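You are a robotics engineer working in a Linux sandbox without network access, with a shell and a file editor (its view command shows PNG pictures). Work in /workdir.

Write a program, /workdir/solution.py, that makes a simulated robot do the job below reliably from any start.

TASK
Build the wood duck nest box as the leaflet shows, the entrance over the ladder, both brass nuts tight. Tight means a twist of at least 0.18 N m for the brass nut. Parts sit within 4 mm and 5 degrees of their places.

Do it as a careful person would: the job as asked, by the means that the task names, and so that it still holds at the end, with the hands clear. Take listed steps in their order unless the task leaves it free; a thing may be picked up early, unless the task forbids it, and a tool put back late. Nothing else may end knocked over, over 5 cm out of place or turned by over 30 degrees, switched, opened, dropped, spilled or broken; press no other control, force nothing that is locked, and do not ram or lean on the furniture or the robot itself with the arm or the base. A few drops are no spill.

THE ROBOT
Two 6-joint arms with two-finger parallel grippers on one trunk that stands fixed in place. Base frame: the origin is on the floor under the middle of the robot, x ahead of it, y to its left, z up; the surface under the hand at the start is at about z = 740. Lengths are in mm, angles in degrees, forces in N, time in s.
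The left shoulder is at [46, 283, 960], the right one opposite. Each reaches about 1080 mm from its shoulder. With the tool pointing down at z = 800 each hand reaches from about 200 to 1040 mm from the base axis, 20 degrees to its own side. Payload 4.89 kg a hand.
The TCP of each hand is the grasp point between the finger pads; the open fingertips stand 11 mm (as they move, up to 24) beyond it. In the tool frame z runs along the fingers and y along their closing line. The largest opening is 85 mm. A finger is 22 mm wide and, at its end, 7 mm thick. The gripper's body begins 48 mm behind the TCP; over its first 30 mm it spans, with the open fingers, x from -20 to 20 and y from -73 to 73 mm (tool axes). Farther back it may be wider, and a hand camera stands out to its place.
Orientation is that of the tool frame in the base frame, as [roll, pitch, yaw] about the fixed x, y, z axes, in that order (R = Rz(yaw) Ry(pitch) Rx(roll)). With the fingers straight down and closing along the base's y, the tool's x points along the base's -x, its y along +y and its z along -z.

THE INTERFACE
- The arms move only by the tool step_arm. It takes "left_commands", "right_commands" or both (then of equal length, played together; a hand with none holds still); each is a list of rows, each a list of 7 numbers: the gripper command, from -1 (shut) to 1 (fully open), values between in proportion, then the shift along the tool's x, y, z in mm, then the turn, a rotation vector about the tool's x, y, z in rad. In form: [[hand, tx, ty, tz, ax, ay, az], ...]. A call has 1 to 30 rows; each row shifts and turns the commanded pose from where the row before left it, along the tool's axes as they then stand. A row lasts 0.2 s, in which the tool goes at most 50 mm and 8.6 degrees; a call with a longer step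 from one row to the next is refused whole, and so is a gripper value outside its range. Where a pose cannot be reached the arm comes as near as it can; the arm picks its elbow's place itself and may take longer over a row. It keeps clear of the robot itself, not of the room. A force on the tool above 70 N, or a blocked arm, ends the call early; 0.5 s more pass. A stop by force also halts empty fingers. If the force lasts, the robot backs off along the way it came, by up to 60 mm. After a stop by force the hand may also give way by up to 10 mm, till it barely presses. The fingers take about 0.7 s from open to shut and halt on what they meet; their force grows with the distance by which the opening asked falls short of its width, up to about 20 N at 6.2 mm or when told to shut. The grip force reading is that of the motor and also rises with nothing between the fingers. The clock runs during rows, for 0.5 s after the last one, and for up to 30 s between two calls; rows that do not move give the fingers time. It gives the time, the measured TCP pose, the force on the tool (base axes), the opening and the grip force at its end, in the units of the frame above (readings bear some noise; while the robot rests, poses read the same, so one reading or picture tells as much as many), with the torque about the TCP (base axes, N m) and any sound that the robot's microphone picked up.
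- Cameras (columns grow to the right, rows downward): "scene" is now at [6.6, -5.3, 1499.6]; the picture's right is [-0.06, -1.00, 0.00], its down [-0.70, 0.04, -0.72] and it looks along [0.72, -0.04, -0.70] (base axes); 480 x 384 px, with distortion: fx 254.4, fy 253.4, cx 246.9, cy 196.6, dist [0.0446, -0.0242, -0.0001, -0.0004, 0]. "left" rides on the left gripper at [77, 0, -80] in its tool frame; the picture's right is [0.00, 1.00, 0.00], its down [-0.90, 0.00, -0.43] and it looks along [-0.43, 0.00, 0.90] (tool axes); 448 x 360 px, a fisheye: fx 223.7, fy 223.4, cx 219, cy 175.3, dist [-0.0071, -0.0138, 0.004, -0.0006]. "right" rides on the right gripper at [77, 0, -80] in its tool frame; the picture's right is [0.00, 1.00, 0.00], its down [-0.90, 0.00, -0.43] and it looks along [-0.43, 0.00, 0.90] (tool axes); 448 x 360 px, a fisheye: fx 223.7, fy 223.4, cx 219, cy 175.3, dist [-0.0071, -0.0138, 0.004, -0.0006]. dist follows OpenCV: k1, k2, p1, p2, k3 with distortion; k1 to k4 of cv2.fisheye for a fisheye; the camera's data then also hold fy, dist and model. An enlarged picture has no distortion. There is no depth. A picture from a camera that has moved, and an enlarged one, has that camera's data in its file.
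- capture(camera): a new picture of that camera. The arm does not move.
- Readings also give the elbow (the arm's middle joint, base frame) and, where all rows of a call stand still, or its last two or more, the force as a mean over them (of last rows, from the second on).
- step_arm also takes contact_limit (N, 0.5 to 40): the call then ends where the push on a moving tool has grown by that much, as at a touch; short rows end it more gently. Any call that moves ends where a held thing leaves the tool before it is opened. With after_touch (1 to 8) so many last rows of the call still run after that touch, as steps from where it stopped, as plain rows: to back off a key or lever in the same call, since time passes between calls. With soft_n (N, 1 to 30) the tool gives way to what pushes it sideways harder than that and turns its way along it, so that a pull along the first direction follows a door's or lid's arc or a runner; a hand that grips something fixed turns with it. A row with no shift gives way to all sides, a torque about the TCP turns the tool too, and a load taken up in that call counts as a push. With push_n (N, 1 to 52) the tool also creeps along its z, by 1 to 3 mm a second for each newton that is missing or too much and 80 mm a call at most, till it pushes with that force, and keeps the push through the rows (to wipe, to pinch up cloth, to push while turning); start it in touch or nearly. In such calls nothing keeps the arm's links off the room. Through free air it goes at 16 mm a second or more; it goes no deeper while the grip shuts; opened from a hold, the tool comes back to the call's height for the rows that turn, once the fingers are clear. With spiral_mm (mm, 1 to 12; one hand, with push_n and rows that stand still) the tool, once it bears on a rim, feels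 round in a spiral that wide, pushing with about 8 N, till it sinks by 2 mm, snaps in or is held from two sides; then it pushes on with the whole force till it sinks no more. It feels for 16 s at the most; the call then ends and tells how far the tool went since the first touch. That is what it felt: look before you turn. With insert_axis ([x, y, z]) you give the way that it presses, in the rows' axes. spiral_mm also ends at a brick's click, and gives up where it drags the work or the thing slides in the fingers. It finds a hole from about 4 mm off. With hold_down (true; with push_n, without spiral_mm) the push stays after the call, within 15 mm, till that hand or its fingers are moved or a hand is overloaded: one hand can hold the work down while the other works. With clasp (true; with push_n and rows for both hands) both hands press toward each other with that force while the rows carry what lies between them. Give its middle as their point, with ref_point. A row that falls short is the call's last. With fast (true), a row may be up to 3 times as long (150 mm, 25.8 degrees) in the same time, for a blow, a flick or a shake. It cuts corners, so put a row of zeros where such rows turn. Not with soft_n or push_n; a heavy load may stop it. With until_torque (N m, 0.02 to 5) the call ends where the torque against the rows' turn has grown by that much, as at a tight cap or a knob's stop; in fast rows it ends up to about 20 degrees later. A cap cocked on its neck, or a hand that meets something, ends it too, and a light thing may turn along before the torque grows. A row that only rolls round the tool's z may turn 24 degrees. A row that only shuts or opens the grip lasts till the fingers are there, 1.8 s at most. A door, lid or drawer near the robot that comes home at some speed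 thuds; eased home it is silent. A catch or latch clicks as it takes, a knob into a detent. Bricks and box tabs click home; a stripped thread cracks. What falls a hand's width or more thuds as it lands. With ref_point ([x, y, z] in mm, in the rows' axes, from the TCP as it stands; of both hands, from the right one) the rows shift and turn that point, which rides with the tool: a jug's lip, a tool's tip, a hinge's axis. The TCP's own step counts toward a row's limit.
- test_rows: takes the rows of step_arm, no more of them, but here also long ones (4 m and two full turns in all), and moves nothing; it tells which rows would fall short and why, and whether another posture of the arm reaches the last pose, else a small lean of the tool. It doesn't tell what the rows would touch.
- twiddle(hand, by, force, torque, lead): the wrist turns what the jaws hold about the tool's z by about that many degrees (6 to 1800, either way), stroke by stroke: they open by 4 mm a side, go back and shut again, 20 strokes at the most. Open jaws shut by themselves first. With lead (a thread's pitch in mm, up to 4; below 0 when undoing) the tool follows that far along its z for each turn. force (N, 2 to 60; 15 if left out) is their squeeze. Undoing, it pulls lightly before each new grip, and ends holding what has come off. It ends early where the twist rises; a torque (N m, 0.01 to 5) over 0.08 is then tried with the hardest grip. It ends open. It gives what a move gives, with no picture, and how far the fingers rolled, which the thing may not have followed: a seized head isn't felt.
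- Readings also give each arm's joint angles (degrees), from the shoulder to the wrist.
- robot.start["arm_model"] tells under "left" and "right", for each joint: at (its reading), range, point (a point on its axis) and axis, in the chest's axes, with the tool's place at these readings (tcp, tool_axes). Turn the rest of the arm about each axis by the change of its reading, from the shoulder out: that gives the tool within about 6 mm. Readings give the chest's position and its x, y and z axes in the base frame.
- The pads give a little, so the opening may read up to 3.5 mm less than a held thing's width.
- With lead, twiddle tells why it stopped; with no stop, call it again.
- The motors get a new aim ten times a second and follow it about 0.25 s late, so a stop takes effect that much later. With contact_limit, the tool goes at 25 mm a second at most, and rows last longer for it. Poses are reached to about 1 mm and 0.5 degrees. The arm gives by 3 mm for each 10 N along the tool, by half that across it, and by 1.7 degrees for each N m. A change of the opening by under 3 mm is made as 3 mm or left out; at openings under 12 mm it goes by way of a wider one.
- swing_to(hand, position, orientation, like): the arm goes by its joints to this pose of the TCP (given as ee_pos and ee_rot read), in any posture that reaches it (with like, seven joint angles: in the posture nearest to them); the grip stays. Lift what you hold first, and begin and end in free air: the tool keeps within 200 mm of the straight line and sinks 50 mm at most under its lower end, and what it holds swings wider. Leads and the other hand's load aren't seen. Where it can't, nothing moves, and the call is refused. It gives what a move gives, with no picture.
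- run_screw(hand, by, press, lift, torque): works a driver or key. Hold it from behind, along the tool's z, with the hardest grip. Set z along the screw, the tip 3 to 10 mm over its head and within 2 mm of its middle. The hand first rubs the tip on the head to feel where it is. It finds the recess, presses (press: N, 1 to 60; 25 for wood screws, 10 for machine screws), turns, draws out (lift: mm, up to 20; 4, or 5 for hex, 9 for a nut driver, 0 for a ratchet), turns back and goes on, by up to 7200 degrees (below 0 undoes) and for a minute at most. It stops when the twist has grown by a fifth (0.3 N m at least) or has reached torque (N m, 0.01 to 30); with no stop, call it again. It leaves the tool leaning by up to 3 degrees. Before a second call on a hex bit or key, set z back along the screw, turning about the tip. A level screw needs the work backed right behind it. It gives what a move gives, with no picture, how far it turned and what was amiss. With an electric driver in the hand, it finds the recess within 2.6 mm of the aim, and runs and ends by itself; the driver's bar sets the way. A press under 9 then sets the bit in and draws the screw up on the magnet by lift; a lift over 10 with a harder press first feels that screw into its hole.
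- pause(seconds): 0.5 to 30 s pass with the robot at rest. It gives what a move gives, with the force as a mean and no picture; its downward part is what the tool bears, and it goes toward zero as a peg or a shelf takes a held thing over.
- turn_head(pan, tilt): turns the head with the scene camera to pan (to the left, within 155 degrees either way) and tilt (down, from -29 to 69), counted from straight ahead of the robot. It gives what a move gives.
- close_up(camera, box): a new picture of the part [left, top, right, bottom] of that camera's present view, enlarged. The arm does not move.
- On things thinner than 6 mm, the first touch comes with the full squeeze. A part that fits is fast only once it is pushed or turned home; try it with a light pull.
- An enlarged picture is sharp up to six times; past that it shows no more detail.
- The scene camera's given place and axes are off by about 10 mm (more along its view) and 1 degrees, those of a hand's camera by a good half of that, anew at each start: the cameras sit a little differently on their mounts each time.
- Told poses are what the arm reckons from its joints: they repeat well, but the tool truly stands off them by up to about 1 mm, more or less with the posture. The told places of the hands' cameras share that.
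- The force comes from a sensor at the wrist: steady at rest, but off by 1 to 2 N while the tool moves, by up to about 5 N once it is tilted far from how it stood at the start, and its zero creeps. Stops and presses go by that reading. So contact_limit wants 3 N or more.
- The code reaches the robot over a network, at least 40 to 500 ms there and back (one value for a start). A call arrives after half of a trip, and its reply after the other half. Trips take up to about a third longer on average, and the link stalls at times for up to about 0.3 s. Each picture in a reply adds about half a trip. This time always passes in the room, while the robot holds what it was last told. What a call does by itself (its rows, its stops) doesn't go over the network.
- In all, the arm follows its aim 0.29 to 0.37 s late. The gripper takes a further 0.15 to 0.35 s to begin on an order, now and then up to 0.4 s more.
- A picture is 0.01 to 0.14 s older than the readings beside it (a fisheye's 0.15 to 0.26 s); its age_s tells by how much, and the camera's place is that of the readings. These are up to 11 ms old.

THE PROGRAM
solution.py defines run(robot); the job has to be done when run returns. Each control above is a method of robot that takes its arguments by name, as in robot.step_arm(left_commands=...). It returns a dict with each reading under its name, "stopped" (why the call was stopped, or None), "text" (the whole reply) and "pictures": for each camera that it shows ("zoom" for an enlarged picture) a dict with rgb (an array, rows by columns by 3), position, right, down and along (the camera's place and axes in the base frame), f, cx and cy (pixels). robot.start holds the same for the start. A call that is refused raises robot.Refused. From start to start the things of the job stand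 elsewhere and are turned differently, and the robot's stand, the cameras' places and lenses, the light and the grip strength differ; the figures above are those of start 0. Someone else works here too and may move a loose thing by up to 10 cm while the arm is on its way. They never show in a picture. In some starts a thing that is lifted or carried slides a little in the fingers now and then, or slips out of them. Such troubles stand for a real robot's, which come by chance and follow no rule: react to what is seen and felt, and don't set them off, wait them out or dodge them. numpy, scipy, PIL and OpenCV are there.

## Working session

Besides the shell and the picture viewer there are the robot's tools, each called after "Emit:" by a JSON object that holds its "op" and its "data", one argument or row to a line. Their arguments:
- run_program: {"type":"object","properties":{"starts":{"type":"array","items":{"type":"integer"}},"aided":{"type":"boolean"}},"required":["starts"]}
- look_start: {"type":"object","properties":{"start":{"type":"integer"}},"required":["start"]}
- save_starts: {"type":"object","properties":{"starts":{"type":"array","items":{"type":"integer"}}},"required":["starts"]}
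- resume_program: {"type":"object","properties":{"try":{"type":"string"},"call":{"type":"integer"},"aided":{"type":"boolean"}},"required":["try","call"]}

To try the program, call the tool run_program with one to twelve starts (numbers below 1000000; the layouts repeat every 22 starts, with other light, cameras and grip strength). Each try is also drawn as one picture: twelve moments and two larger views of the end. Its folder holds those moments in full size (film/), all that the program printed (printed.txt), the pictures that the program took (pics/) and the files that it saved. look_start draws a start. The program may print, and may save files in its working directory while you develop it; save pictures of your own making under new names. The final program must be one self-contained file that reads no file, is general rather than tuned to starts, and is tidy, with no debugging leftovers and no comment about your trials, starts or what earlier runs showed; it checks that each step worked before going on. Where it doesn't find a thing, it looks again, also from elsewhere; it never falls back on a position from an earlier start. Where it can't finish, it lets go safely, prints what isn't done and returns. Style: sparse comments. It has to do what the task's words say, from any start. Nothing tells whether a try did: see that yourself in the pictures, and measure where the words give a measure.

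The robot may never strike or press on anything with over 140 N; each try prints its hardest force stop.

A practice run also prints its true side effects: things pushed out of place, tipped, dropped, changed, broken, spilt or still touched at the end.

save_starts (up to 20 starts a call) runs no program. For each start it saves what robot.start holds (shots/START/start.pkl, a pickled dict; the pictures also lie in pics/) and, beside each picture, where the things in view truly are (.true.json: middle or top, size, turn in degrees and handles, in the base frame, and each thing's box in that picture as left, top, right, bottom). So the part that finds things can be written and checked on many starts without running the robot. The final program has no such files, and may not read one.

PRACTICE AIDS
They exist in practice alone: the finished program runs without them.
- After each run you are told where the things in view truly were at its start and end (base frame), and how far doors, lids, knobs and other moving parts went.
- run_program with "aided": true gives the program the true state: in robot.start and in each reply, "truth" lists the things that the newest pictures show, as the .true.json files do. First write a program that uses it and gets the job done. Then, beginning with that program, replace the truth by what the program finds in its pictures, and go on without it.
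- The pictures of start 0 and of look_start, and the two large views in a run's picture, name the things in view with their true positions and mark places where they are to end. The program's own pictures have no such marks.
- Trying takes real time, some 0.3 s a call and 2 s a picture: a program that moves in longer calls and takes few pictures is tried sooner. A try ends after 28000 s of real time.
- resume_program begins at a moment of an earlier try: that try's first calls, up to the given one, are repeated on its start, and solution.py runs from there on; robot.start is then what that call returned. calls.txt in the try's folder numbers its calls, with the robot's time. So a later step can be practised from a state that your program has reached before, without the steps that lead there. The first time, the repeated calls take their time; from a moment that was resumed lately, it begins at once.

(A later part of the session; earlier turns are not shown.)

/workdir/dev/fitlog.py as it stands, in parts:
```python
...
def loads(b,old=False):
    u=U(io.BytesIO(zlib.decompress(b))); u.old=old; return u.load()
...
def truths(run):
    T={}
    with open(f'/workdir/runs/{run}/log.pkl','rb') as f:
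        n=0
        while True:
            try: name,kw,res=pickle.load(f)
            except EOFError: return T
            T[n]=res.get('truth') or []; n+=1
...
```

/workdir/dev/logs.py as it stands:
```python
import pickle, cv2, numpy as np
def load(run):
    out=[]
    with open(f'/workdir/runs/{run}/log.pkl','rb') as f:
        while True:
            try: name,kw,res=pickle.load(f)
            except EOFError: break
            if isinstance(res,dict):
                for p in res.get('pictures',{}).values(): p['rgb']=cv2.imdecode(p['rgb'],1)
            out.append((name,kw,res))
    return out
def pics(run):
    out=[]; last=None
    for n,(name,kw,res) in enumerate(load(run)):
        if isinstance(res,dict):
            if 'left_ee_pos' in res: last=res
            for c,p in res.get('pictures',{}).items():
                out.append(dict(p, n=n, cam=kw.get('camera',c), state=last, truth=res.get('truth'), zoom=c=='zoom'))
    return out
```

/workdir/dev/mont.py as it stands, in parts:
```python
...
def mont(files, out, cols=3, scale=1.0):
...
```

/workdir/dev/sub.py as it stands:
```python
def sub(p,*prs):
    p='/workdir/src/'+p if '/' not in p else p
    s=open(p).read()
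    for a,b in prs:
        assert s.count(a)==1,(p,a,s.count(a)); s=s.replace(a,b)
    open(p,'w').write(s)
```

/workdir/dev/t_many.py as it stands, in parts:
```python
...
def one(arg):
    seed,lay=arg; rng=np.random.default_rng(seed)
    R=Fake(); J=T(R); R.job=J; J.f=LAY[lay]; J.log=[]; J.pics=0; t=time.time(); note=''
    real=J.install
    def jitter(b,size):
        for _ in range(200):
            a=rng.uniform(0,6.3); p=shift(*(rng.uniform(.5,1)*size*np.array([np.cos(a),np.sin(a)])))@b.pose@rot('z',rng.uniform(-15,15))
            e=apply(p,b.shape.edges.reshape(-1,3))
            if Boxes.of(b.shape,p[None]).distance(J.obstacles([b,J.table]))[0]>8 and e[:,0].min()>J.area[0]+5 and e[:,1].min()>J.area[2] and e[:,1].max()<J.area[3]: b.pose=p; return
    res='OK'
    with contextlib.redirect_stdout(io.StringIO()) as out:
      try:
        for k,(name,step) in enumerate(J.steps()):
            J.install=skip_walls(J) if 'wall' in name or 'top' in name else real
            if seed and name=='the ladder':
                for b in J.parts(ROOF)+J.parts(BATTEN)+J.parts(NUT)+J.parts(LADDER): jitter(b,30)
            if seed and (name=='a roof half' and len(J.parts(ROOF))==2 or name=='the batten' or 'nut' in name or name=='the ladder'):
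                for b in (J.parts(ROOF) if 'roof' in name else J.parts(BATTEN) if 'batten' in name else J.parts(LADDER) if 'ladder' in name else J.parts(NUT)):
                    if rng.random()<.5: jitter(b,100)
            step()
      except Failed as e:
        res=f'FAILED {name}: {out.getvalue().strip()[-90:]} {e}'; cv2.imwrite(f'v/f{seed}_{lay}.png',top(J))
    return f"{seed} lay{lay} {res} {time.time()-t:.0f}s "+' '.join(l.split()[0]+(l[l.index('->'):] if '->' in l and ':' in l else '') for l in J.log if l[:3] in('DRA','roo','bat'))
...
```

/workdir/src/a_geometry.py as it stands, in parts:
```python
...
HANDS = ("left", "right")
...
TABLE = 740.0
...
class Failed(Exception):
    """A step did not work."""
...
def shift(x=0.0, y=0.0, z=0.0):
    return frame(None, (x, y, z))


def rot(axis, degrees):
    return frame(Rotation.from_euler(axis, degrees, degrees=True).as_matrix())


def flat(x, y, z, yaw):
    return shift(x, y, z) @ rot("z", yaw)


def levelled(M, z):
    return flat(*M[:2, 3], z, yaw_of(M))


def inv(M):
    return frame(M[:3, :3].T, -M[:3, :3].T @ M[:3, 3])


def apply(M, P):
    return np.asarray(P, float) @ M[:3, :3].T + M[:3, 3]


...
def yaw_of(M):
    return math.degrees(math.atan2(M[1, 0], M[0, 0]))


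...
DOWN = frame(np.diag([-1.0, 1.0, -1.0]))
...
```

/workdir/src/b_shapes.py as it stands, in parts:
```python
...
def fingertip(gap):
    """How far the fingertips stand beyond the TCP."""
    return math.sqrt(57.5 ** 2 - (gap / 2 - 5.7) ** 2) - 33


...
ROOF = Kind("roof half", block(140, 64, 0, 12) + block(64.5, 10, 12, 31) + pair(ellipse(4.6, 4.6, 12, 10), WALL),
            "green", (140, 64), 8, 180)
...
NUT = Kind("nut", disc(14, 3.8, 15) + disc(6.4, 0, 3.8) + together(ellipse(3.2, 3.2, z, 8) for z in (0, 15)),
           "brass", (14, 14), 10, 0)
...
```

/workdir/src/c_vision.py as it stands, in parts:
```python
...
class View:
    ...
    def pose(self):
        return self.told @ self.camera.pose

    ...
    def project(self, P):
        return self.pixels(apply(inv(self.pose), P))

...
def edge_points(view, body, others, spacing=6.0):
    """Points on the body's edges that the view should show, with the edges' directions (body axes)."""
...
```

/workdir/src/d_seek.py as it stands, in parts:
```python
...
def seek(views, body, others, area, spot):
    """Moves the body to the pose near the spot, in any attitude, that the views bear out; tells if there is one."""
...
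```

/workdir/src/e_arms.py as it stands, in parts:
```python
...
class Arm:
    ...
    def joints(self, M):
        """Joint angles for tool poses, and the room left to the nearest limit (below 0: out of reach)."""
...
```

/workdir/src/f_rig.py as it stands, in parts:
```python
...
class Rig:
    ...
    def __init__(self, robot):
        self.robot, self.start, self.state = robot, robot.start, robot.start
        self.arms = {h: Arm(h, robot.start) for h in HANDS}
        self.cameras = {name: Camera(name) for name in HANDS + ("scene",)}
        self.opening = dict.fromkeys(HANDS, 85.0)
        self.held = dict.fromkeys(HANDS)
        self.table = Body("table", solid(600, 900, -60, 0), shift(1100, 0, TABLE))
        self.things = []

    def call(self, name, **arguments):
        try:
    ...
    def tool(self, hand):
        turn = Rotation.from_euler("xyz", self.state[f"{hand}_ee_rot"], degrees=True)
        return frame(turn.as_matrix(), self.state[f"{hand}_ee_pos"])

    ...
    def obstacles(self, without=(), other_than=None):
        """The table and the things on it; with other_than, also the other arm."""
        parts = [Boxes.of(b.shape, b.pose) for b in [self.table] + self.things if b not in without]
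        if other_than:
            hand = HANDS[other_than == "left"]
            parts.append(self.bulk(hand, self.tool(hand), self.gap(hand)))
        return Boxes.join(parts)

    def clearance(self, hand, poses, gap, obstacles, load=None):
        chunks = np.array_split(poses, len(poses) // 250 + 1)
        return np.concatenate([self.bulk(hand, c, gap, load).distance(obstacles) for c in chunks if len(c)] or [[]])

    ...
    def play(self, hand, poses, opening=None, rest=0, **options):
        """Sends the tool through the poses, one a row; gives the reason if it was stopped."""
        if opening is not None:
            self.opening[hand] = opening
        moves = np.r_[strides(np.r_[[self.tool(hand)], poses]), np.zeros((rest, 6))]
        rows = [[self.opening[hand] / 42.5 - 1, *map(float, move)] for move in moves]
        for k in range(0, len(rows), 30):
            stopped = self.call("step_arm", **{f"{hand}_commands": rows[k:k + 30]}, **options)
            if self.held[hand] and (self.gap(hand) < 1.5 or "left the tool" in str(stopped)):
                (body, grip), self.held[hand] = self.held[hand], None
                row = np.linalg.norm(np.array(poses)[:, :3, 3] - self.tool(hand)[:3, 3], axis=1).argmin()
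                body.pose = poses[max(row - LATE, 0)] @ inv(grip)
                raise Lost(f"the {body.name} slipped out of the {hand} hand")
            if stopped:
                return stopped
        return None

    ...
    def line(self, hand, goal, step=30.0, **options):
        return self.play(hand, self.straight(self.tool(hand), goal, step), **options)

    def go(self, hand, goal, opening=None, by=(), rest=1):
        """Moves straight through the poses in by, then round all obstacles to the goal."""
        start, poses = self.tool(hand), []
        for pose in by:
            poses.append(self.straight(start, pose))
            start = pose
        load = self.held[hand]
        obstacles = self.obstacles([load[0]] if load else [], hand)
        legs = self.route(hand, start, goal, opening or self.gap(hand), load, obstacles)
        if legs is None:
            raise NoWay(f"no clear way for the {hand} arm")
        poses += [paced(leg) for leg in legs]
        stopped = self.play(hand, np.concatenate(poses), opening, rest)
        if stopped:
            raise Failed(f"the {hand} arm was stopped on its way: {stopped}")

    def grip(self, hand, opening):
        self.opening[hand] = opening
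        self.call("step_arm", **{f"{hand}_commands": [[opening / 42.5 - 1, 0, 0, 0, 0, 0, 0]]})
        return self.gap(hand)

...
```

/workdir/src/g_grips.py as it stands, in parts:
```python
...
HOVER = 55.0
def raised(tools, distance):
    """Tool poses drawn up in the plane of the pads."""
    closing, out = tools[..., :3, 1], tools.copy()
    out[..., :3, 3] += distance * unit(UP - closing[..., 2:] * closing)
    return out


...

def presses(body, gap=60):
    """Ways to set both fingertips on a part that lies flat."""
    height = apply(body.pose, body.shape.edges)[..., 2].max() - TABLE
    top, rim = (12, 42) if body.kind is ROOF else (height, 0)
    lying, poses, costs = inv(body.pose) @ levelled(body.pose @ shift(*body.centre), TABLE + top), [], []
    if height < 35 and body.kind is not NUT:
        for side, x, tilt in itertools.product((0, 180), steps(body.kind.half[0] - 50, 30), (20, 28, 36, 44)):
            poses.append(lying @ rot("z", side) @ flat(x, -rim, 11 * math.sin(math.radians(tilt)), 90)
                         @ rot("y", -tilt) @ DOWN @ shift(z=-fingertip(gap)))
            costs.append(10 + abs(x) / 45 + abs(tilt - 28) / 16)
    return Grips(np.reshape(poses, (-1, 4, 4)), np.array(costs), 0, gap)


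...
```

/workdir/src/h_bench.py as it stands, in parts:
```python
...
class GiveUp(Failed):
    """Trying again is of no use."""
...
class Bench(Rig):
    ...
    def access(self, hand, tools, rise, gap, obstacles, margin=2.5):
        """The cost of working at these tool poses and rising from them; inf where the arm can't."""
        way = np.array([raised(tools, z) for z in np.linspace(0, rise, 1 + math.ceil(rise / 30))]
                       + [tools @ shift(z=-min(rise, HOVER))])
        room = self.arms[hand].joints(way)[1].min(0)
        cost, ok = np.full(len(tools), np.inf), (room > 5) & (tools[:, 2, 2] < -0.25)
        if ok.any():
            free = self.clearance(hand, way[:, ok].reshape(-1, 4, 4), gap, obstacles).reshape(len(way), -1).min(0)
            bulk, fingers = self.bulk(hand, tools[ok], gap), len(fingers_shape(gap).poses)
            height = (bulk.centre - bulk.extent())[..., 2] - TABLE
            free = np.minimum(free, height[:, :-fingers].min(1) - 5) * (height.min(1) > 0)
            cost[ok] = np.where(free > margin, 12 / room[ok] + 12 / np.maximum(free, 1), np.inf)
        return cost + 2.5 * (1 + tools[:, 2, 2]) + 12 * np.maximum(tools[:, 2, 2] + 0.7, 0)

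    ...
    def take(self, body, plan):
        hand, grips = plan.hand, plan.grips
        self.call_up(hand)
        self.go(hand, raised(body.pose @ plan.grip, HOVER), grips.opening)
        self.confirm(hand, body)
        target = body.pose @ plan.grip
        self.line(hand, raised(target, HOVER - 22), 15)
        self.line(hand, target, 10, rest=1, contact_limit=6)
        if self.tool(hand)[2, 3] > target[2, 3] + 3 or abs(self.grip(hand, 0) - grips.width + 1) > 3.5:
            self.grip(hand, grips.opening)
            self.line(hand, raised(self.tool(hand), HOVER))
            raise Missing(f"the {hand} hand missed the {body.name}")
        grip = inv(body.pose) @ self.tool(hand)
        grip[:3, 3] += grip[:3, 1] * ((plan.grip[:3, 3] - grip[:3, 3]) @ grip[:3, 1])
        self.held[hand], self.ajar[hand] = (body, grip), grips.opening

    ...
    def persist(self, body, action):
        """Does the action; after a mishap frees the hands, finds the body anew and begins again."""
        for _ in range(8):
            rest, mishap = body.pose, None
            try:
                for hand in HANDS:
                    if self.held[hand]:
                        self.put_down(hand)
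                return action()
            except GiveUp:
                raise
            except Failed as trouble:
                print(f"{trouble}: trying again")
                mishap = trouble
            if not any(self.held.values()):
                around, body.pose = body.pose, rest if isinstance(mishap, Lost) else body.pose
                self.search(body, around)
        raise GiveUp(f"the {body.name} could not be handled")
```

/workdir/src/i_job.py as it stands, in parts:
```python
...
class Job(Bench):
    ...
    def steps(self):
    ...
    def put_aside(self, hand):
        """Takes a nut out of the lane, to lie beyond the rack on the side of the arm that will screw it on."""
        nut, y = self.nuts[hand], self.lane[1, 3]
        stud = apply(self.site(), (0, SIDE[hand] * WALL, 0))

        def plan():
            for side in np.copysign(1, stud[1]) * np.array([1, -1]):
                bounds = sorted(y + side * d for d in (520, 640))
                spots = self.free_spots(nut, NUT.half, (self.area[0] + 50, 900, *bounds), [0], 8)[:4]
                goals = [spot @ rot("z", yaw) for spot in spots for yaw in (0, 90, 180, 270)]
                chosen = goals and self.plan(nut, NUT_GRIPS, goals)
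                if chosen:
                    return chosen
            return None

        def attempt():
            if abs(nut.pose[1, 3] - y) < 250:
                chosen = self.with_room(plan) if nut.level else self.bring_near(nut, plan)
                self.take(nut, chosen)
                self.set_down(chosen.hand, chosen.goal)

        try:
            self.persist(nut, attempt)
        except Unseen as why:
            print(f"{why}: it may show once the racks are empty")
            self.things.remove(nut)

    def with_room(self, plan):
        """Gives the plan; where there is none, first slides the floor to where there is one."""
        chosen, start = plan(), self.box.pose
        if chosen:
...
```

View /workdir/dev/v/a.png

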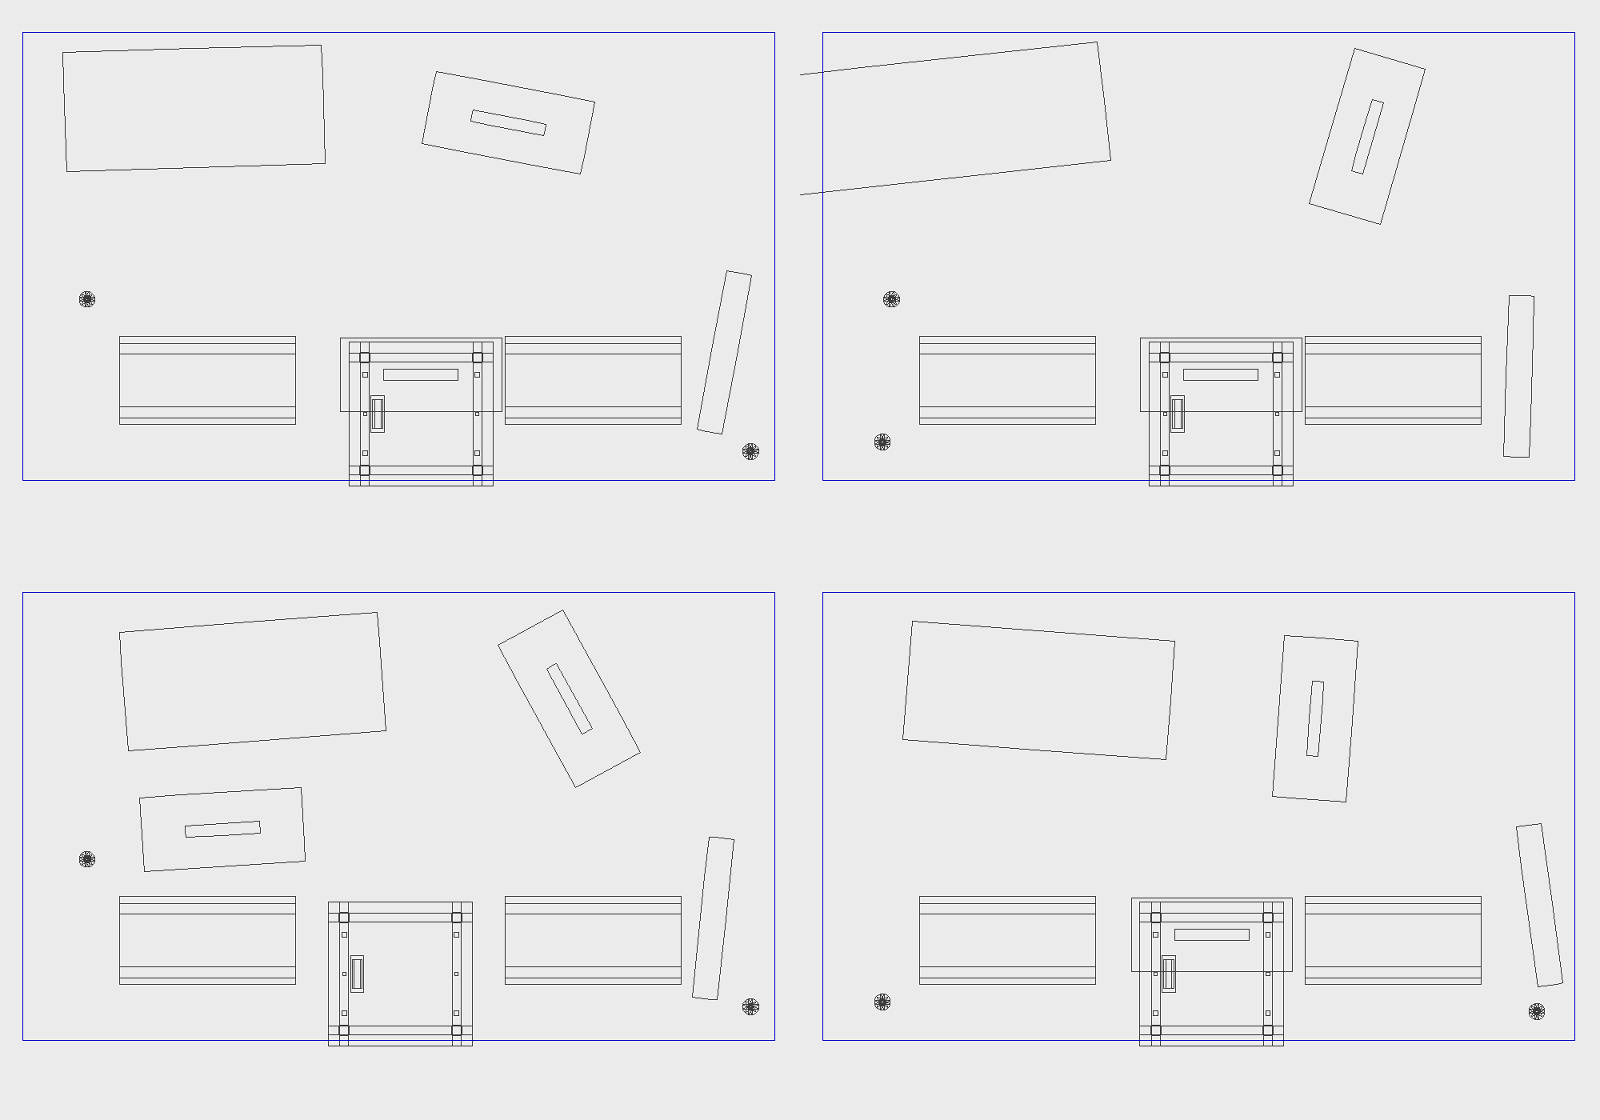

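```bash
cd /workdir/dev; python - <<'E'
from sub import sub
sub('g_grips.py',('''def presses(body, gap=60):
    """Ways to set both fingertips on a part that lies flat."""
    height = apply(body.pose, body.shape.edges)[..., 2].max() - TABLE
    top, rim = (12, 42) if body.kind is ROOF else (height, 0)
    lying, poses, costs = inv(body.pose) @ levelled(body.pose @ shift(*body.centre), TABLE + top), [], []
    if height < 35 and body.kind is not NUT:
        for side, x, tilt in itertools.product((0, 180), steps(body.kind.half[0] - 50, 30), (20, 28, 36, 44)):
            poses.append(lying @ rot("z", side) @ flat(x, -rim, 11 * math.sin(math.radians(tilt)), 90)
                         @ rot("y", -tilt) @ DOWN @ shift(z=-fingertip(gap)))
            costs.append(10 + abs(x) / 45 + abs(tilt - 28) / 16)
''','''def presses(body):
    """Ways to set both fingertips on a part that lies flat."""
    height = apply(body.pose, body.shape.edges)[..., 2].max() - TABLE
    top, rim = (12, 42) if body.kind is ROOF else (height, 0)
    gap, length = 22 if body.kind.colour == "pale" else 60, body.kind.half[0]
    spots = [flat(x, -rim, 0, 90) for x in steps(length - 50, 30)] + [shift(45 - length), shift(22 - length)]
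    lying, poses, costs = inv(body.pose) @ levelled(body.pose @ shift(*body.centre), TABLE + top), [], []
    if height < 35 and body.kind is not NUT:
        for side, spot, tilt in itertools.product((0, 180), spots, (20, 28, 36, 44)):
            poses.append(lying @ rot("z", side) @ spot @ shift(z=11 * math.sin(math.radians(tilt)))
                         @ rot("y", -tilt) @ DOWN @ shift(z=-fingertip(gap)))
            costs.append(10 + abs(spot[0, 3]) / 45 + abs(tilt - 28) / 16)
'''))
sub('f_rig.py',('''        self.things = []

    def call''','''        self.things, self.shunned = [], []

    def call'''),('''        if legs is None:
            raise NoWay''','''        if legs is None:
            self.shunned.append(goal)
            raise NoWay'''),('''        if stopped:
            raise Failed(f"the {hand} arm was stopped''','''        if stopped:
            self.shunned.append(goal)
            raise Failed(f"the {hand} arm was stopped'''))
sub('h_bench.py',('''        return cost + 2.5 * (1''','''        for pose in self.shunned:
            near = np.linalg.norm(way[..., :3, 3] - pose[:3, 3], axis=-1).min(0) < 30
            cost += 8 * (near & ((tools[:, :3, :3] * pose[:3, :3]).sum((1, 2)) > 2.9))
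        return cost + 2.5 * (1'''),
('''            self.grip(hand, grips.opening)
            self.line(hand, raised(self.tool(hand), HOVER))
''','''            self.shunned.append(target)
            self.grip(hand, grips.opening)
            self.line(hand, raised(self.tool(hand), HOVER))
'''),
('''        for _ in range(8):
            rest, mishap''','''        self.shunned = []
        for _ in range(8):
            rest, mishap'''))
E
cat sub.py; sed -i 's/^def _search(s,b,around): raise GiveUp(.search.)/def _search(s,b,around): s.log.append("SEARCH"); return b/' t_step.py
time timeout 570 python t_many.py 1 4
```

```text
def sub(p,*prs):
    p='/workdir/src/'+p if '/' not in p else p
    s=open(p).read()
    for a,b in prs:
        assert s.count(a)==1,(p,a,s.count(a)); s=s.replace(a,b)
    open(p,'w').write(s)
1 lay2 FAILED a roof half: in the roof half is out of reach: trying again the roof half is out of reach: trying again the roof half could not be handled 11s roo:l
2 lay1 FAILED the ladder:  2.51] None {'wall board': array([40.,  3.])} no clear way for the right arm: trying again the nut could not be handled 7s 
2 lay4 FAILED a roof half: in the roof half is out of reach: trying again the roof half is out of reach: trying again the roof half could not be handled 17s roo:l
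3 lay11 FAILED the ladder: : trying again no grip is within reach: trying again no grip is within reach: trying again the nut could not be handled 293s 
3 lay17 FAILED a roof half: in the roof half is out of reach: trying again the roof half is out of reach: trying again the roof half could not be handled 13s roo:l
4 lay17 FAILED a roof half: in the roof half is out of reach: trying again the roof half is out of reach: trying again the roof half could not be handled 18s DRAW->904,388 roo:l
66 of 72
real	7m19.469s
user	12m11.807s
sys	0m16.925s
```

```bash
cd /workdir/dev; sed -i 's/^    with contextlib.redirect_stdout(io.StringIO()) as out:/    with contextlib.redirect_stdout(io.StringIO()) as out:\n      J.out=out/' t_many.py; sed -i "s/cv2.imwrite(f'v\/f{seed}_{lay}.png',top(J))/cv2.imwrite(f'v\/f{seed}_{lay}.png',top(J)); open(f'v\/f{seed}_{lay}.txt','w').write(out.getvalue()+' | '.join(J.log))/" t_many.py; python t_many.py 2 1 1; cut -c1-330 v/f2_1.txt | head -20;  python - <<'E'
from lib import *
mont(['v/f2_1.png','v/f3_11.png','v/f3_17.png','v/f4_17.png'],'v/a.png',2,0.7)
E
```

```text
2 lay1 FAILED the ladder:  2.51] None {'wall board': array([40.,  3.])} no clear way for the right arm: trying again the nut could not be handled 7s 
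0 of 1
  NOROUTE right [[ 480. -620. 1130.]
 [ 900. -183.  823.]] [[0.0, -0.0, -1.0], [-0.05, -0.25, -0.97]] (array([[-42.2 ,  -6.25,  97.78,  91.53,  90.  , -42.2 ],
       [ 10.82,  71.06,  23.55,  89.05, 103.95, -68.  ]]), array([66.22, 17.17])) [40.    2.51] None {'wall board': array([40.,  3.])}
no clear way for the right arm: trying again
  NOROUTE right [[ 480. -620. 1130.]
 [ 900. -183.  823.]] [[0.0, -0.0, -1.0], [-0.05, -0.25, -0.97]] (array([[-42.2 ,  -6.25,  97.78,  91.53,  90.  , -42.2 ],
       [ 10.82,  71.06,  23.55,  89.05, 103.95, 112.  ]]), array([66.22, 17.17])) [40.    2.51] None {'wall board': array([40.,  3.])}
no clear way for the right arm: trying again
  NOROUTE right [[ 480. -620. 1130.]
 [ 900. -183.  823.]] [[0.0, -0.0, -1.0], [-0.05, -0.25, -0.97]] (array([[-42.2 ,  -6.25,  97.78,  91.53,  90.  , -42.2 ],
       [ 10.82,  71.06,  23.55,  89.05, 103.95, -68.  ]]), array([66.22, 17.17])) [40.    2.51] None {'wall board': array([40.,  3.])}
no clear way for the right arm: trying again
  NOROUTE right [[ 480. -620. 1130.]
 [ 900. -183.  823.]] [[0.0, -0.0, -1.0], [-0.05, -0.25, -0.97]] (array([[-42.2 ,  -6.25,  97.78,  91.53,  90.  , -42.2 ],
       [ 10.82,  71.06,  23.55,  89.05, 103.95, 112.  ]]), array([66.22, 17.17])) [40.    2.51] None {'wall board': array([40.,  3.])}
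no clear way for the right arm: trying again
  NOROUTE right [[ 480. -620. 1130.]
 [ 900. -183.  823.]] [[0.0, -0.0, -1.0], [-0.05, -0.25, -0.97]] (array([[-42.2 ,  -6.25,  97.78,  91.53,  90.  , -42.2 ],
       [ 10.82,  71.06,  23.55,  89.05, 103.95, -68.  ]]), array([66.22, 17.17])) [40.    2.51] None {'wall board': array([40.,  3.])}
no clear way for the right arm: trying again
```

View /workdir/dev/v/a.png

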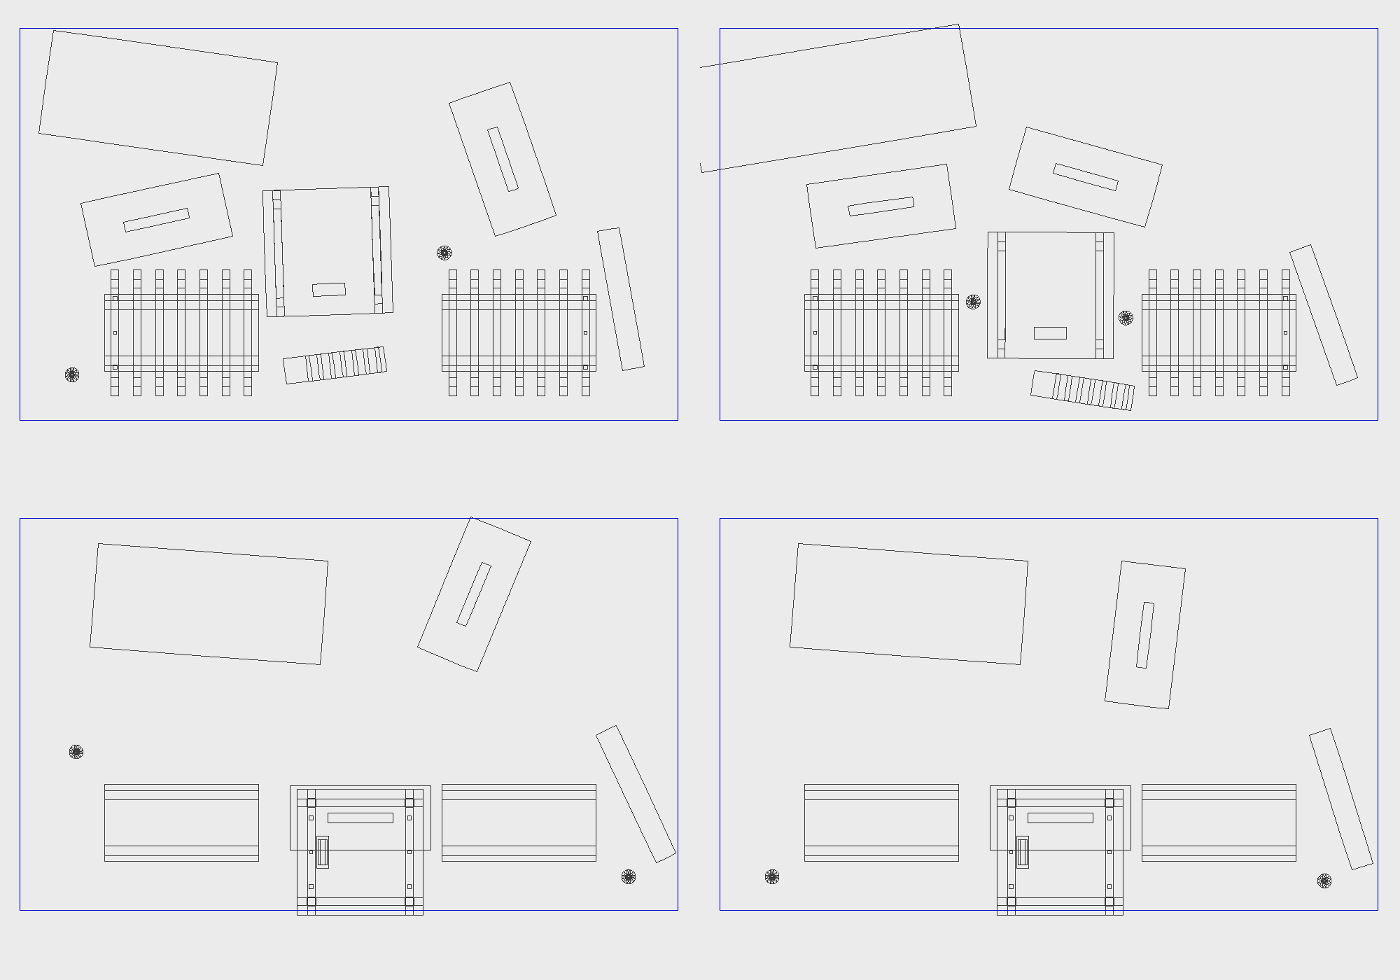

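```bash
cd /workdir/dev; cat > x.py <<'E'
import sys; sys.argv=['x']
import t_many
from t_many import *
old=T.draw
def draw(s,b,*a):
    try: old(s,b,*a)
    except Failed:
        t=presses(b); ob=s.obstacles([b,s.table]); tools=b.pose@t.poses
        print(b.pose[:3,3].round(),yaw_of(b.pose),s.lane[:3,3],file=sys.stderr)
        for h in HANDS:
            room=s.arms[h].joints(tools)[1]; k=np.argsort(-room)[:8]
            print(h,room[k].round(),tools[k,:3,3].round().tolist(),s.clearance(h,tools[k],60,ob).round(),s.access(h,tools[k],30,60,ob),file=sys.stderr)
        raise GiveUp('x')
T.draw=draw
print(one((4,17)))
print(one((2,4)))
E
python x.py
```

```text
4 lay17 FAILED a roof half:  x 6s DRAW->904,388 roo:l
2 lay4 FAILED a roof half:  x 6s roo:l[1113. -138.  740.] 173.12896779816992 [740.  50. 740.]
left [ -22.  -36.  -42.  -56.  -56.  -76.  -80. -101.] [[982.0, -122.0, 773.0], [984.0, -123.0, 774.0], [1005.0, -125.0, 773.0], [987.0, -123.0, 774.0], [1007.0, -125.0, 774.0], [1009.0, -126.0, 774.0], [989.0, -123.0, 774.0], [1012.0, -126.0, 774.0]] [-87. -89. -88. -84. -94. -84. -88. -87.] [inf inf inf inf inf inf inf inf]
right [40. 40. 37. 36. 36. 25. 21. -2.] [[984.0, -123.0, 774.0], [982.0, -122.0, 773.0], [1005.0, -125.0, 773.0], [987.0, -123.0, 774.0], [1007.0, -125.0, 774.0], [1009.0, -126.0, 774.0], [989.0, -123.0, 774.0], [1012.0, -126.0, 774.0]] [-22. -42. -24. -13. -15.  -6.  -3.   3.] [inf inf inf inf inf inf inf inf]
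[1164. -141.  740.] 163.71753050009139 [740.  149.1 740. ]
left [ -51.  -67.  -73.  -88.  -89. -111. -115. -138.] [[1038.0, -104.0, 773.0], [1040.0, -105.0, 774.0], [1060.0, -111.0, 773.0], [1042.0, -105.0, 774.0], [1062.0, -111.0, 774.0], [1064.0, -112.0, 774.0], [1044.0, -106.0, 774.0], [1066.0, -112.0, 774.0]] [-63. -65. -64. -66. -66. -66. -66. -67.] [inf inf inf inf inf inf inf inf]
right [  7.  -4. -11. -22. -23. -36. -40. -44.] [[1038.0, -104.0, 773.0], [1040.0, -105.0, 774.0], [1060.0, -111.0, 773.0], [1042.0, -105.0, 774.0], [1062.0, -111.0, 774.0], [1062.0, -169.0, 773.0], [1064.0, -112.0, 774.0], [1044.0, -106.0, 774.0]] [16. 35. 28. 40. 40. 40. 40. 40.] [inf inf inf inf inf inf inf inf]
```

```bash
cd /workdir/dev; python - <<'E'
from sub import sub
sub('g_grips.py',('''    spots = [flat(x, -rim, 0, 90) for x in steps(length - 50, 30)] + [shift(45 - length), shift(22 - length)]
''','''    spots = [flat(x, -rim, 0, 90) for x in steps(length - 50, 30)] + [shift(20 - length)]
    spots += [flat(42 - length, 0, 0, yaw) for yaw in steps(45, 15)]
'''))
sub('i_job.py',('''            self.things.remove(nut)

    def with_room''','''            self.things.remove(nut)
        except GiveUp as why:
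            print(f"{why}: it stays where it lies for now")

    def with_room'''))
E
python x.py; (timeout 500 python t_survey.py '018*' 2>&1 | cut -c1-220)
```

```text
4 lay17 OK 9s DRAW->904,388 roo:l DRAW->993,-188 roo:r bat:r
2 lay4 OK 8s roo:l DRAW->1044,-191 roo:r bat:r
018_start44 racks [ 1.  -0.9] 0.1 [-0.   0.1] -0.2 floor [1.2 0. ] 9s
018_start45 racks [ 0.4 -0.7] -0.2 [-0.7  0.4] 0.0 floor [-1.  -0.3] 9s
018_start46 racks [0.6 0.2] -0.0 [-0.4 -0.8] 0.0 floor [-0.2  0.6] 9s
018_start47 racks [ 0.2 -0.9] -0.4 [ 0.9 -0.7] -0.0 floor [ 0.3 -0.7] 10s
018_start48 racks [ 0.9 -1.4] 0.0 [-0.2 -0.4] -0.2 floor [ 0.6 -1.1] 9s
018_start49 racks [ 0.7 -0.1] -0.0 [-0.1 -1.7] -0.0 floor [ 0.2 -0.8] 9s
018_start50 racks [0.8 0.1] 0.0 [0.2 0.5] -0.1 floor [0.1 1. ] 10s
018_start51 racks [-0.  -1.4] -0.3 [0.7 0.6] -0.2 floor [1.2 0.5] 9s
018_start52 racks [-0.5 -1.4] -0.0 [-0.3 -0.9] 0.0 floor [-0.6 -0.5] 9s
018_start53 racks [-0.2  0.4] 0.0 [-0.1 -1.2] -0.2 floor [-0.4 -0.1] 9s
018_start54 racks [1.  0.3] -0.2 [0.1 1.1] 0.1 floor [1.1 1.2] 8s
018_start55 racks [-0.  -0.3] -0.3 [-0.5 -1.4] -0.0 floor [-0.4 -1.4] 9s
```

```bash
cd /workdir/dev; cat t_seek.py; ls ../runs/018*/seek*.bin | wc -l; cat fitlog.py | head -40
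```

```text
from fitlog import *
import re
ims=[]
for f in sorted(glob.glob('../runs/017*/lost*.bin')):
    views,body,drop,others=loads(open(f,'rb').read(),True); mend(others+[body])
    y0=np.mean([b.pose[1,3] for b in others if b.name=='rack'])
    table=Body('table',solid(390,654,-60,0),shift(959,y0,TABLE))
    spot=(body.pose+drop)[:3,3]/2
    print(f,body.name); t=time.time()
    p=seek(views,body,others,table,spot)
    print('  %.1f s'%(time.time()-t), None if p is None else p[:3,3])
    if p is not None: body.pose=p
    ims+=[overlay(v,[body],others,0.75) for v in views]
mont(ims,'v/a.png',6)
62
from lib import *
import io, zlib, __main__
OLD={'WALL_BOARD':BOARD.shape,'ENTRANCE':ENTRANCE.shape,'TOP_BOARD':TOP_BOARD.shape}
class U(pickle.Unpickler):
    old=False
    def persistent_load(s,n): return None if n=='ROBOT' else OLD[n] if s.old and n in OLD else globals().get(n)
    def find_class(s,m,n): return globals()[n] if n in ('Shape','Body','Camera','View','Arm','Job','Plan','Boxes','Kind','Grips') else super().find_class(m,n)
def loads(b,old=False):
    u=U(io.BytesIO(zlib.decompress(b))); u.old=old; return u.load()
def fits(run):
    out=[]
    with open(f'/workdir/runs/{run}/fits.pkl','rb') as f:
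        while True:
            try: n,b=pickle.load(f)
            except EOFError: return out
            out.append((n,*loads(b,run<'018')))
def truths(run):
    T={}
    with open(f'/workdir/runs/{run}/log.pkl','rb') as f:
        n=0
        while True:
            try: name,kw,res=pickle.load(f)
            except EOFError: return T
            T[n]=res.get('truth') or []; n+=1
def mend(bodies):
    for b in bodies:
        for k in (BOARD,ENTRANCE,TOP_BOARD):
            if b.name==k.name: b.kind=k
```

```bash
cd /workdir/dev; cat > t_seek.py <<'E'
"""t_seek.py GLOB : replays the saved seeks and compares with the truth"""
from fitlog import *
from multiprocessing import Pool
import functools
TR=functools.lru_cache(2)(truths)
def one(f):
    run=f.split('/')[-2]; n=int(f.split('seek')[1][:-4])
    views,body,others,area,spot=loads(open(f,'rb').read())
    old=[l for l in open(f'../runs/{run}/printed.txt') if l.startswith(f'{n:4d}   SEEK')]
    t=time.time(); ok=seek(views,body,others,area,spot)
    mid=apply(body.pose,body.centre); T=TR(run)
    tr=[x for k in range(n-5,n+1) for x in T.get(k,[]) if 'middle' in x]
    best=min(tr,key=lambda x:np.linalg.norm(np.array(x['middle'])-mid),default=None)
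    d=best and (np.array(best['middle'])-mid).round(1)
    was='True' in old[0] if old else None
    bad=ok!=was or ok and (best is None or np.linalg.norm(d[:2])>3)
    return bad,f"{run} {n} {body.name} {ok} was {was} mid {mid.round()} z {body.pose[:3,2].round(2)} truth {best and best['name'][:14]} {d} {time.time()-t:.0f}s"
if __name__=='__main__':
    fs=sorted(glob.glob(f'../runs/{sys.argv[1]}/seek*.bin'))
    with Pool(2) as p: res=p.map(one,fs,4)
    for bad,r in res:
        if bad or '-v' in sys.argv: print(r)
    print(sum(not b for b,_ in res),'of',len(res))
E
timeout 570 python t_seek.py '018*' 2>&1 | cut -c1-200 | tail -40
```

```text
018_start47 187 nut False was True mid [ 663. -547.  748.] z [0. 0. 1.] truth None None 10s
018_start47 194 nut False was True mid [1179.    0.  899.] z [ 0.27 -0.    0.96] truth None None 9s
018_start47 203 nut True was True mid [614. 208. 746.] z [ 0.1 -0.  -1. ] truth None None 11s
018_start47 221 ladder True was True mid [652.  62. 749.] z [-0. -0.  1.] truth None None 12s
018_start47 227 ladder True was True mid [652.  62. 749.] z [-0. -0.  1.] truth None None 13s
018_start47 233 ladder True was True mid [652.  62. 749.] z [-0. -0.  1.] truth None None 13s
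018_start47 239 ladder True was True mid [652.  62. 749.] z [-0. -0.  1.] truth None None 12s
018_start47 28 floor True was True mid [844.  72. 777.] z [ 0. -0.  1.] truth None None 12s
018_start47 34 roof half True was True mid [1039. -268.  755.] z [ 0. -0.  1.] truth None None 11s
018_start47 40 roof half True was True mid [984. 416. 755.] z [ 0. -0.  1.] truth None None 12s
018_start47 83 batten True was True mid [761.  -5. 859.] z [-0.78  0.11  0.61] truth None None 11s
018_start47 96 nut True was True mid [607. -84. 747.] z [ 0. -0.  1.] truth None None 10s
018_start48 28 nut True was True mid [826. -19. 748.] z [ 0.12 -0.31 -0.94] truth None None 11s
018_start48 293 top board True was True mid [ 684.   17. 1136.] z [ 0.01 -0.03  1.  ] truth None None 11s
018_start48 307 roof half True was True mid [960. 440. 755.] z [-0.  0.  1.] truth None None 11s
018_start48 346 batten True was True mid [ 761. -388.  746.] z [-0.  0.  1.] truth None None 11s
018_start48 40 nut True was True mid [762. 306. 748.] z [ 0.01  0.08 -1.  ] truth None None 11s
018_start48 66 nut True was True mid [825. -18. 748.] z [ 0.04 -0.1  -0.99] truth None None 11s
018_start50 277 roof half True was True mid [ 995. -358.  756.] z [-0. -0.  1.] truth None None 12s
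018_start50 283 roof half True was True mid [ 995. -358.  756.] z [-0. -0.  1.] truth None None 12s
018_start50 289 roof half True was True mid [ 995. -358.  755.] z [-0. -0.  1.] truth None None 12s
018_start50 295 roof half True was True mid [ 995. -358.  756.] z [-0. -0.  1.] truth None None 11s
018_start50 301 roof half True was True mid [ 995. -358.  756.] z [-0. -0.  1.] truth None None 12s
018_start50 307 roof half True was True mid [ 995. -358.  756.] z [-0. -0.  1.] truth None None 12s
018_start50 313 roof half True was True mid [ 995. -358.  756.] z [-0. -0.  1.] truth None None 11s
018_start50 319 roof half True was True mid [ 995. -358.  756.] z [-0.  0.  1.] truth None None 12s
018_start51 91 wall board True was True mid [681.  94. 814.] z [-0.   -0.04  1.  ] truth None None 11s
018_start52 257 top board True was True mid [738. 516. 795.] z [0. 0. 1.] truth None None 12s
018_start52 59 ladder True was True mid [622.  37. 749.] z [-0.  0.  1.] truth None None 13s
018_start54 119 wall board True was True mid [585.  -1. 870.] z [-0.01  0.01  1.  ] truth None None 12s
018_start54 176 wall board True was True mid [584.  -5. 980.] z [-0.01  0.    1.  ] truth None None 12s
018_start55 262 roof half True was True mid [1064.  -61.  755.] z [-0.  0.  1.] truth None None 12s
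018_start55 269 roof half True was True mid [1064.  -62.  755.] z [-0. -0.  1.] truth None None 11s
018_start55 276 roof half True was True mid [1064.  -60.  755.] z [-0.  0.  1.] truth None None 11s
018_start55 283 roof half True was True mid [1065.  -61.  755.] z [-0.  0.  1.] truth None None 12s
018_start55 290 roof half True was True mid [1064.  -61.  755.] z [-0.  0.  1.] truth None None 11s
018_start55 297 roof half True was True mid [1064.  -62.  755.] z [-0. -0.  1.] truth None None 6s
018_start55 304 roof half True was True mid [1064.  -61.  755.] z [-0.  0.  1.] truth None None 12s
018_start55 311 roof half True was True mid [1064.  -62.  755.] z [-0. -0.  1.] truth None None 11s
14 of 62
```

```bash
cd /workdir/dev; python - <<'E'
from fitlog import *
T=truths('018_start48')
for k in (0,26,27,28,40,66): print(k,[ {a:b for a,b in x.items() if a not in('box',)} for x in T[k] if 'nut' in str(x)][:2])
E
sed -n 1,30p ../runs/018_start48/printed.txt | cut -c1-200
```

```text
0 []
26 []
27 []
28 []
40 []
66 []
   0 == 0 finding the parts  t=0 real=43921
  28   SEEK nut True spot [740 149 803] middle [825.4 -18.3 750.3] 144 x [-0.76 0.55 -0.35] z [-0.22 0.30 0.93]
  28 rack [741 484] 0 | rack [740 -185] -0 | floor [816 149] 90 | roof half [1072 -195] 156 | roof half [960 440] 84 | batten [741 -419] 5 | ladder [628 184] -94 | nut [763 306] 0 | nut [827 -21] 144 
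  28 == 1 the ladder  t=63 real=44032
  30    fit nut [-0.1 0.0 -0.0 -0.0 -0.0 0.0] 0.92/26
  33   took nut NUT_GRIPS left at [762.6 306.3 740.0] 0 [-0.00 -0.00 1.00] grip [-0.0 -6.1 28.2] [0.00 0.34 -0.94] off [-0.0 0.0 -0.9 0.1 0.1 0.1] gap 28.1
  34    step_arm left {} [762.1 300.2 822.9] F [-0.2 -0.2 -0.6] gap 0.0 -> stopped in row 6 (left hand): the held thing left the tool; the commanded pose is now the measured one | 
the nut slipped out of the left hand: trying again
  40   SEEK nut True spot [763 306 760] middle [761.6 306.3 747.5] 143 x [-0.80 0.60 0.04] z [-0.01 -0.08 1.00]
  42    fit floor [-0.3 -0.0 0.0 0.0 0.0 0.1] 0.85/450
  45   took floor FLOOR_GRIPS left at [815.6 148.5 740.0] 90 [0.00 0.00 1.00] grip [97.5 0.0 65.5] [0.00 0.00 -1.00] off [0.4 -0.0 -0.3 -0.3 0.1 0.2] gap 14.9
  49    fit floor [-0.7 0.1 -0.0 -0.0 -0.0 -0.2] 0.83/459
  51    fit nut [0.3 0.1 -0.5 0.1 0.1 0.0] 0.82/141
  54   took nut NUT_GRIPS left at [761.4 307.1 739.6] 143 [-0.01 -0.08 1.00] grip [-3.3 3.3 27.9] [0.18 -0.18 -0.97] off [-0.7 0.0 -0.4 0.1 -0.1 -0.1] gap 28.1
  57    step_arm left {'contact_limit': 4} [879.2 696.9 768.2] F [-0.8 -0.7 1.7] gap 28.1 -> CONTACT | 
  60    fit nut [0.3 0.3 0.0 -0.0 -0.0 -0.0] 0.99/141
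  60   set down at [882.3 693.1 740.0] 0 [0.00 0.00 1.00]
no grip is within reach: trying again
  66   SEEK nut True spot [827 -21 760] middle [825.3 -17.1 748.7] 174 x [-0.99 0.11 -0.13] z [-0.12 0.07 0.99]
  68    fit nut [0.5 -0.6 -0.5 0.0 -0.0 -0.0] 0.84/51
  71   took nut NUT_GRIPS left at [825.9 -17.1 740.7] 174 [-0.12 0.07 0.99] grip [-0.0 -6.1 28.2] [0.00 0.34 -0.94] off [0.0 0.0 -0.5 0.2 -0.1 -0.3] gap 26.4
  74    step_arm left {'contact_limit': 4} [658.3 707.5 769.0] F [0.4 -0.8 1.3] gap 26.4 -> CONTACT | 
  77    fit nut [-0.2 0.8 0.0 0.0 0.0 -0.0] 0.99/141
  77   set down at [658.3 701.1 740.0] 180 [0.00 0.00 1.00]
  79    fit ladder [0.4 -0.4 0.0 -0.0 -0.0 0.0] 0.74/515
  82   took ladder LADDER_GRIPS left at [628.0 184.1 740.0] -94 [0.00 0.00 1.00] grip [10.7 0.0 25.2] [-0.71 0.00 -0.71] off [0.6 -0.0 -0.4 -0.1 0.1 -0.1] gap 50.2
  84    fit ladder [-1.5 -0.6 2.5 -0.0 2.0 0.1] 0.81/368
  84    fit floor [0.2 1.1 -0.0 -0.0 0.0 0.1] 0.74/587
  86    step_arm left {'contact_limit': 6} [763.2 149.1 870.0] F [-2.5 -1.2 0.8] gap 50.2 -> CONTACT | 
  86   seat True [-0.1 -0.0 0.5 0.4 -0.1 0.1] box [858.6 148.3 740.0] 89.7
```

```bash
cd /workdir/dev; cat > x.py <<'E'
from fitlog import *
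ims=[]
def crop(v,b,others,S=260):
    c=v.project(apply(b.pose,b.centre)); r=np.linalg.norm(v.project(apply(b.pose,b.centre)+v.pose[:3,0]*26)-c)
    k=S/(2*r); A=np.array([[k,0,S/2-k*c[0]],[0,k,S/2-k*c[1]]])
    im=cv2.warpAffine(np.ascontiguousarray(v.rgb[...,::-1]),A,(S,S),flags=cv2.INTER_CUBIC); o=im.copy()
    for p in v.project(apply(b.pose,edge_points(v,b,others,1.0)[0])): cv2.circle(o,np.round(A@np.r_[p,1]).astype(int).tolist(),1,(255,0,0),-1)
    return np.vstack([im,o])
for n in (28,40,66):
    views,body,others,area,spot=loads(open(f'../runs/018_start48/seek{n}.bin','rb').read())
    seek(views,body,others,area,spot)
    ims+=[crop(v,body,others,170) for v in views]
cv2.imwrite('v/a.png',np.hstack(ims))
E
python x.py
```

```text
(no output)
```

View /workdir/dev/v/a.png

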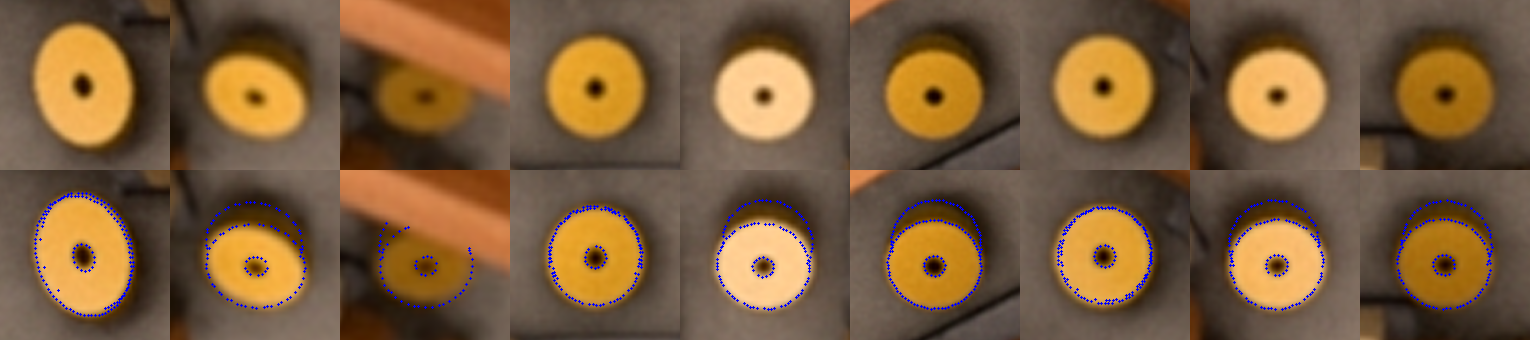

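```bash
cd /workdir/dev; python - <<'E'
s=open('t_seek.py').read()
s=s.replace("    t=time.time(); ok","    body.shape=body.kind.shape\n    t=time.time(); ok")
i=s.index("    mid=apply"); j=s.index("if __name__")
s=s[:i]+'''    mid=apply(body.pose,body.centre)
    was='True' in old[0]; m=np.array(old[0].split('middle [')[1].split(']')[0].split(),float); z=np.array(old[0].split(' z [')[1].split(']')[0].split(),float)
    bad=ok!=was or ok and (np.linalg.norm((m-mid)[:2])>3 or z@body.pose[:3,2]<.97)
    return bad,f"{run} {n} {body.name} {ok} was {was} mid {mid.round()} z {body.pose[:3,2].round(2)} was {m.round()} {z} {time.time()-t:.0f}s"
'''+s[j:]
s=s.replace("fs=sorted(glob.glob(f'../runs/{sys.argv[1]}/seek*.bin'))","fs=[f for f in sorted(glob.glob(f'../runs/{sys.argv[1]}/seek*.bin')) if not any(x in f for x in ('018_start47','018_start55','018_start50'))]")
open('t_seek.py','w').write(s)
E
timeout 570 python t_seek.py '018*' -v 2>&1 | cut -c1-170 | tail -40
```

```text
018_start44 216 wall board True was True mid [ 741. -423.  805.] z [ 0. -0.  1.] was [ 740. -423.  805.] [ 0. -0.  1.] 11s
018_start44 28 nut True was True mid [ 754. -162.  748.] z [-0.  0.  1.] was [ 754. -162.  748.] [0. 0. 1.] 11s
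018_start44 341 nut True was True mid [708. 595. 747.] z [0. 0. 1.] was [709. 596. 745.] [-0.19 -0.06  0.98] 10s
018_start45 259 roof half True was True mid [1086. -237.  755.] z [-0.  0.  1.] was [1086. -237.  753.] [-0.  0.  1.] 12s
018_start46 219 wall board True was True mid [ 584.   66. 1089.] z [-0.02 -0.    1.  ] was [ 584.   66. 1089.] [-0.02 -0.    1.  ] 10s
018_start46 311 nut True was True mid [ 699. -496.  748.] z [0. 0. 1.] was [ 699. -496.  748.] [ 0. -0.  1.] 10s
018_start48 28 nut True was True mid [825. -19. 752.] z [-0.16  0.41  0.9 ] was [825. -18. 750.] [-0.22  0.3   0.93] 11s
018_start48 293 top board True was True mid [ 684.   17. 1136.] z [ 0.01 -0.03  1.  ] was [ 684.   18. 1129.] [ 0.01 -0.03  1.  ] 11s
018_start48 307 roof half True was True mid [960. 440. 755.] z [-0.  0.  1.] was [960. 440. 753.] [-0.  0.  1.] 11s
018_start48 346 batten True was True mid [ 761. -388.  746.] z [-0.  0.  1.] was [ 761. -388.  746.] [-0.  0.  1.] 11s
018_start48 40 nut True was True mid [762. 306. 748.] z [-0. -0.  1.] was [762. 306. 748.] [-0.01 -0.08  1.  ] 10s
018_start48 66 nut True was True mid [824. -17. 748.] z [-0.  0.  1.] was [825. -17. 749.] [-0.12  0.07  0.99] 9s
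018_start51 91 wall board True was True mid [681.  94. 814.] z [-0.   -0.04  1.  ] was [681.  94. 814.] [-0.   -0.04  1.  ] 11s
018_start52 257 top board True was True mid [738. 516. 795.] z [0. 0. 1.] was [738. 516. 787.] [0. 0. 1.] 11s
018_start52 59 ladder True was True mid [622.  37. 749.] z [-0.  0.  1.] was [626.  22. 749.] [-0.  0.  1.] 12s
018_start54 119 wall board True was True mid [585.  -1. 870.] z [-0.01  0.01  1.  ] was [585.  -1. 870.] [-0.01  0.01  1.  ] 11s
018_start54 176 wall board True was True mid [584.  -5. 980.] z [-0.01  0.    1.  ] was [584.  -5. 980.] [-0.01  0.    1.  ] 8s
16 of 17
```

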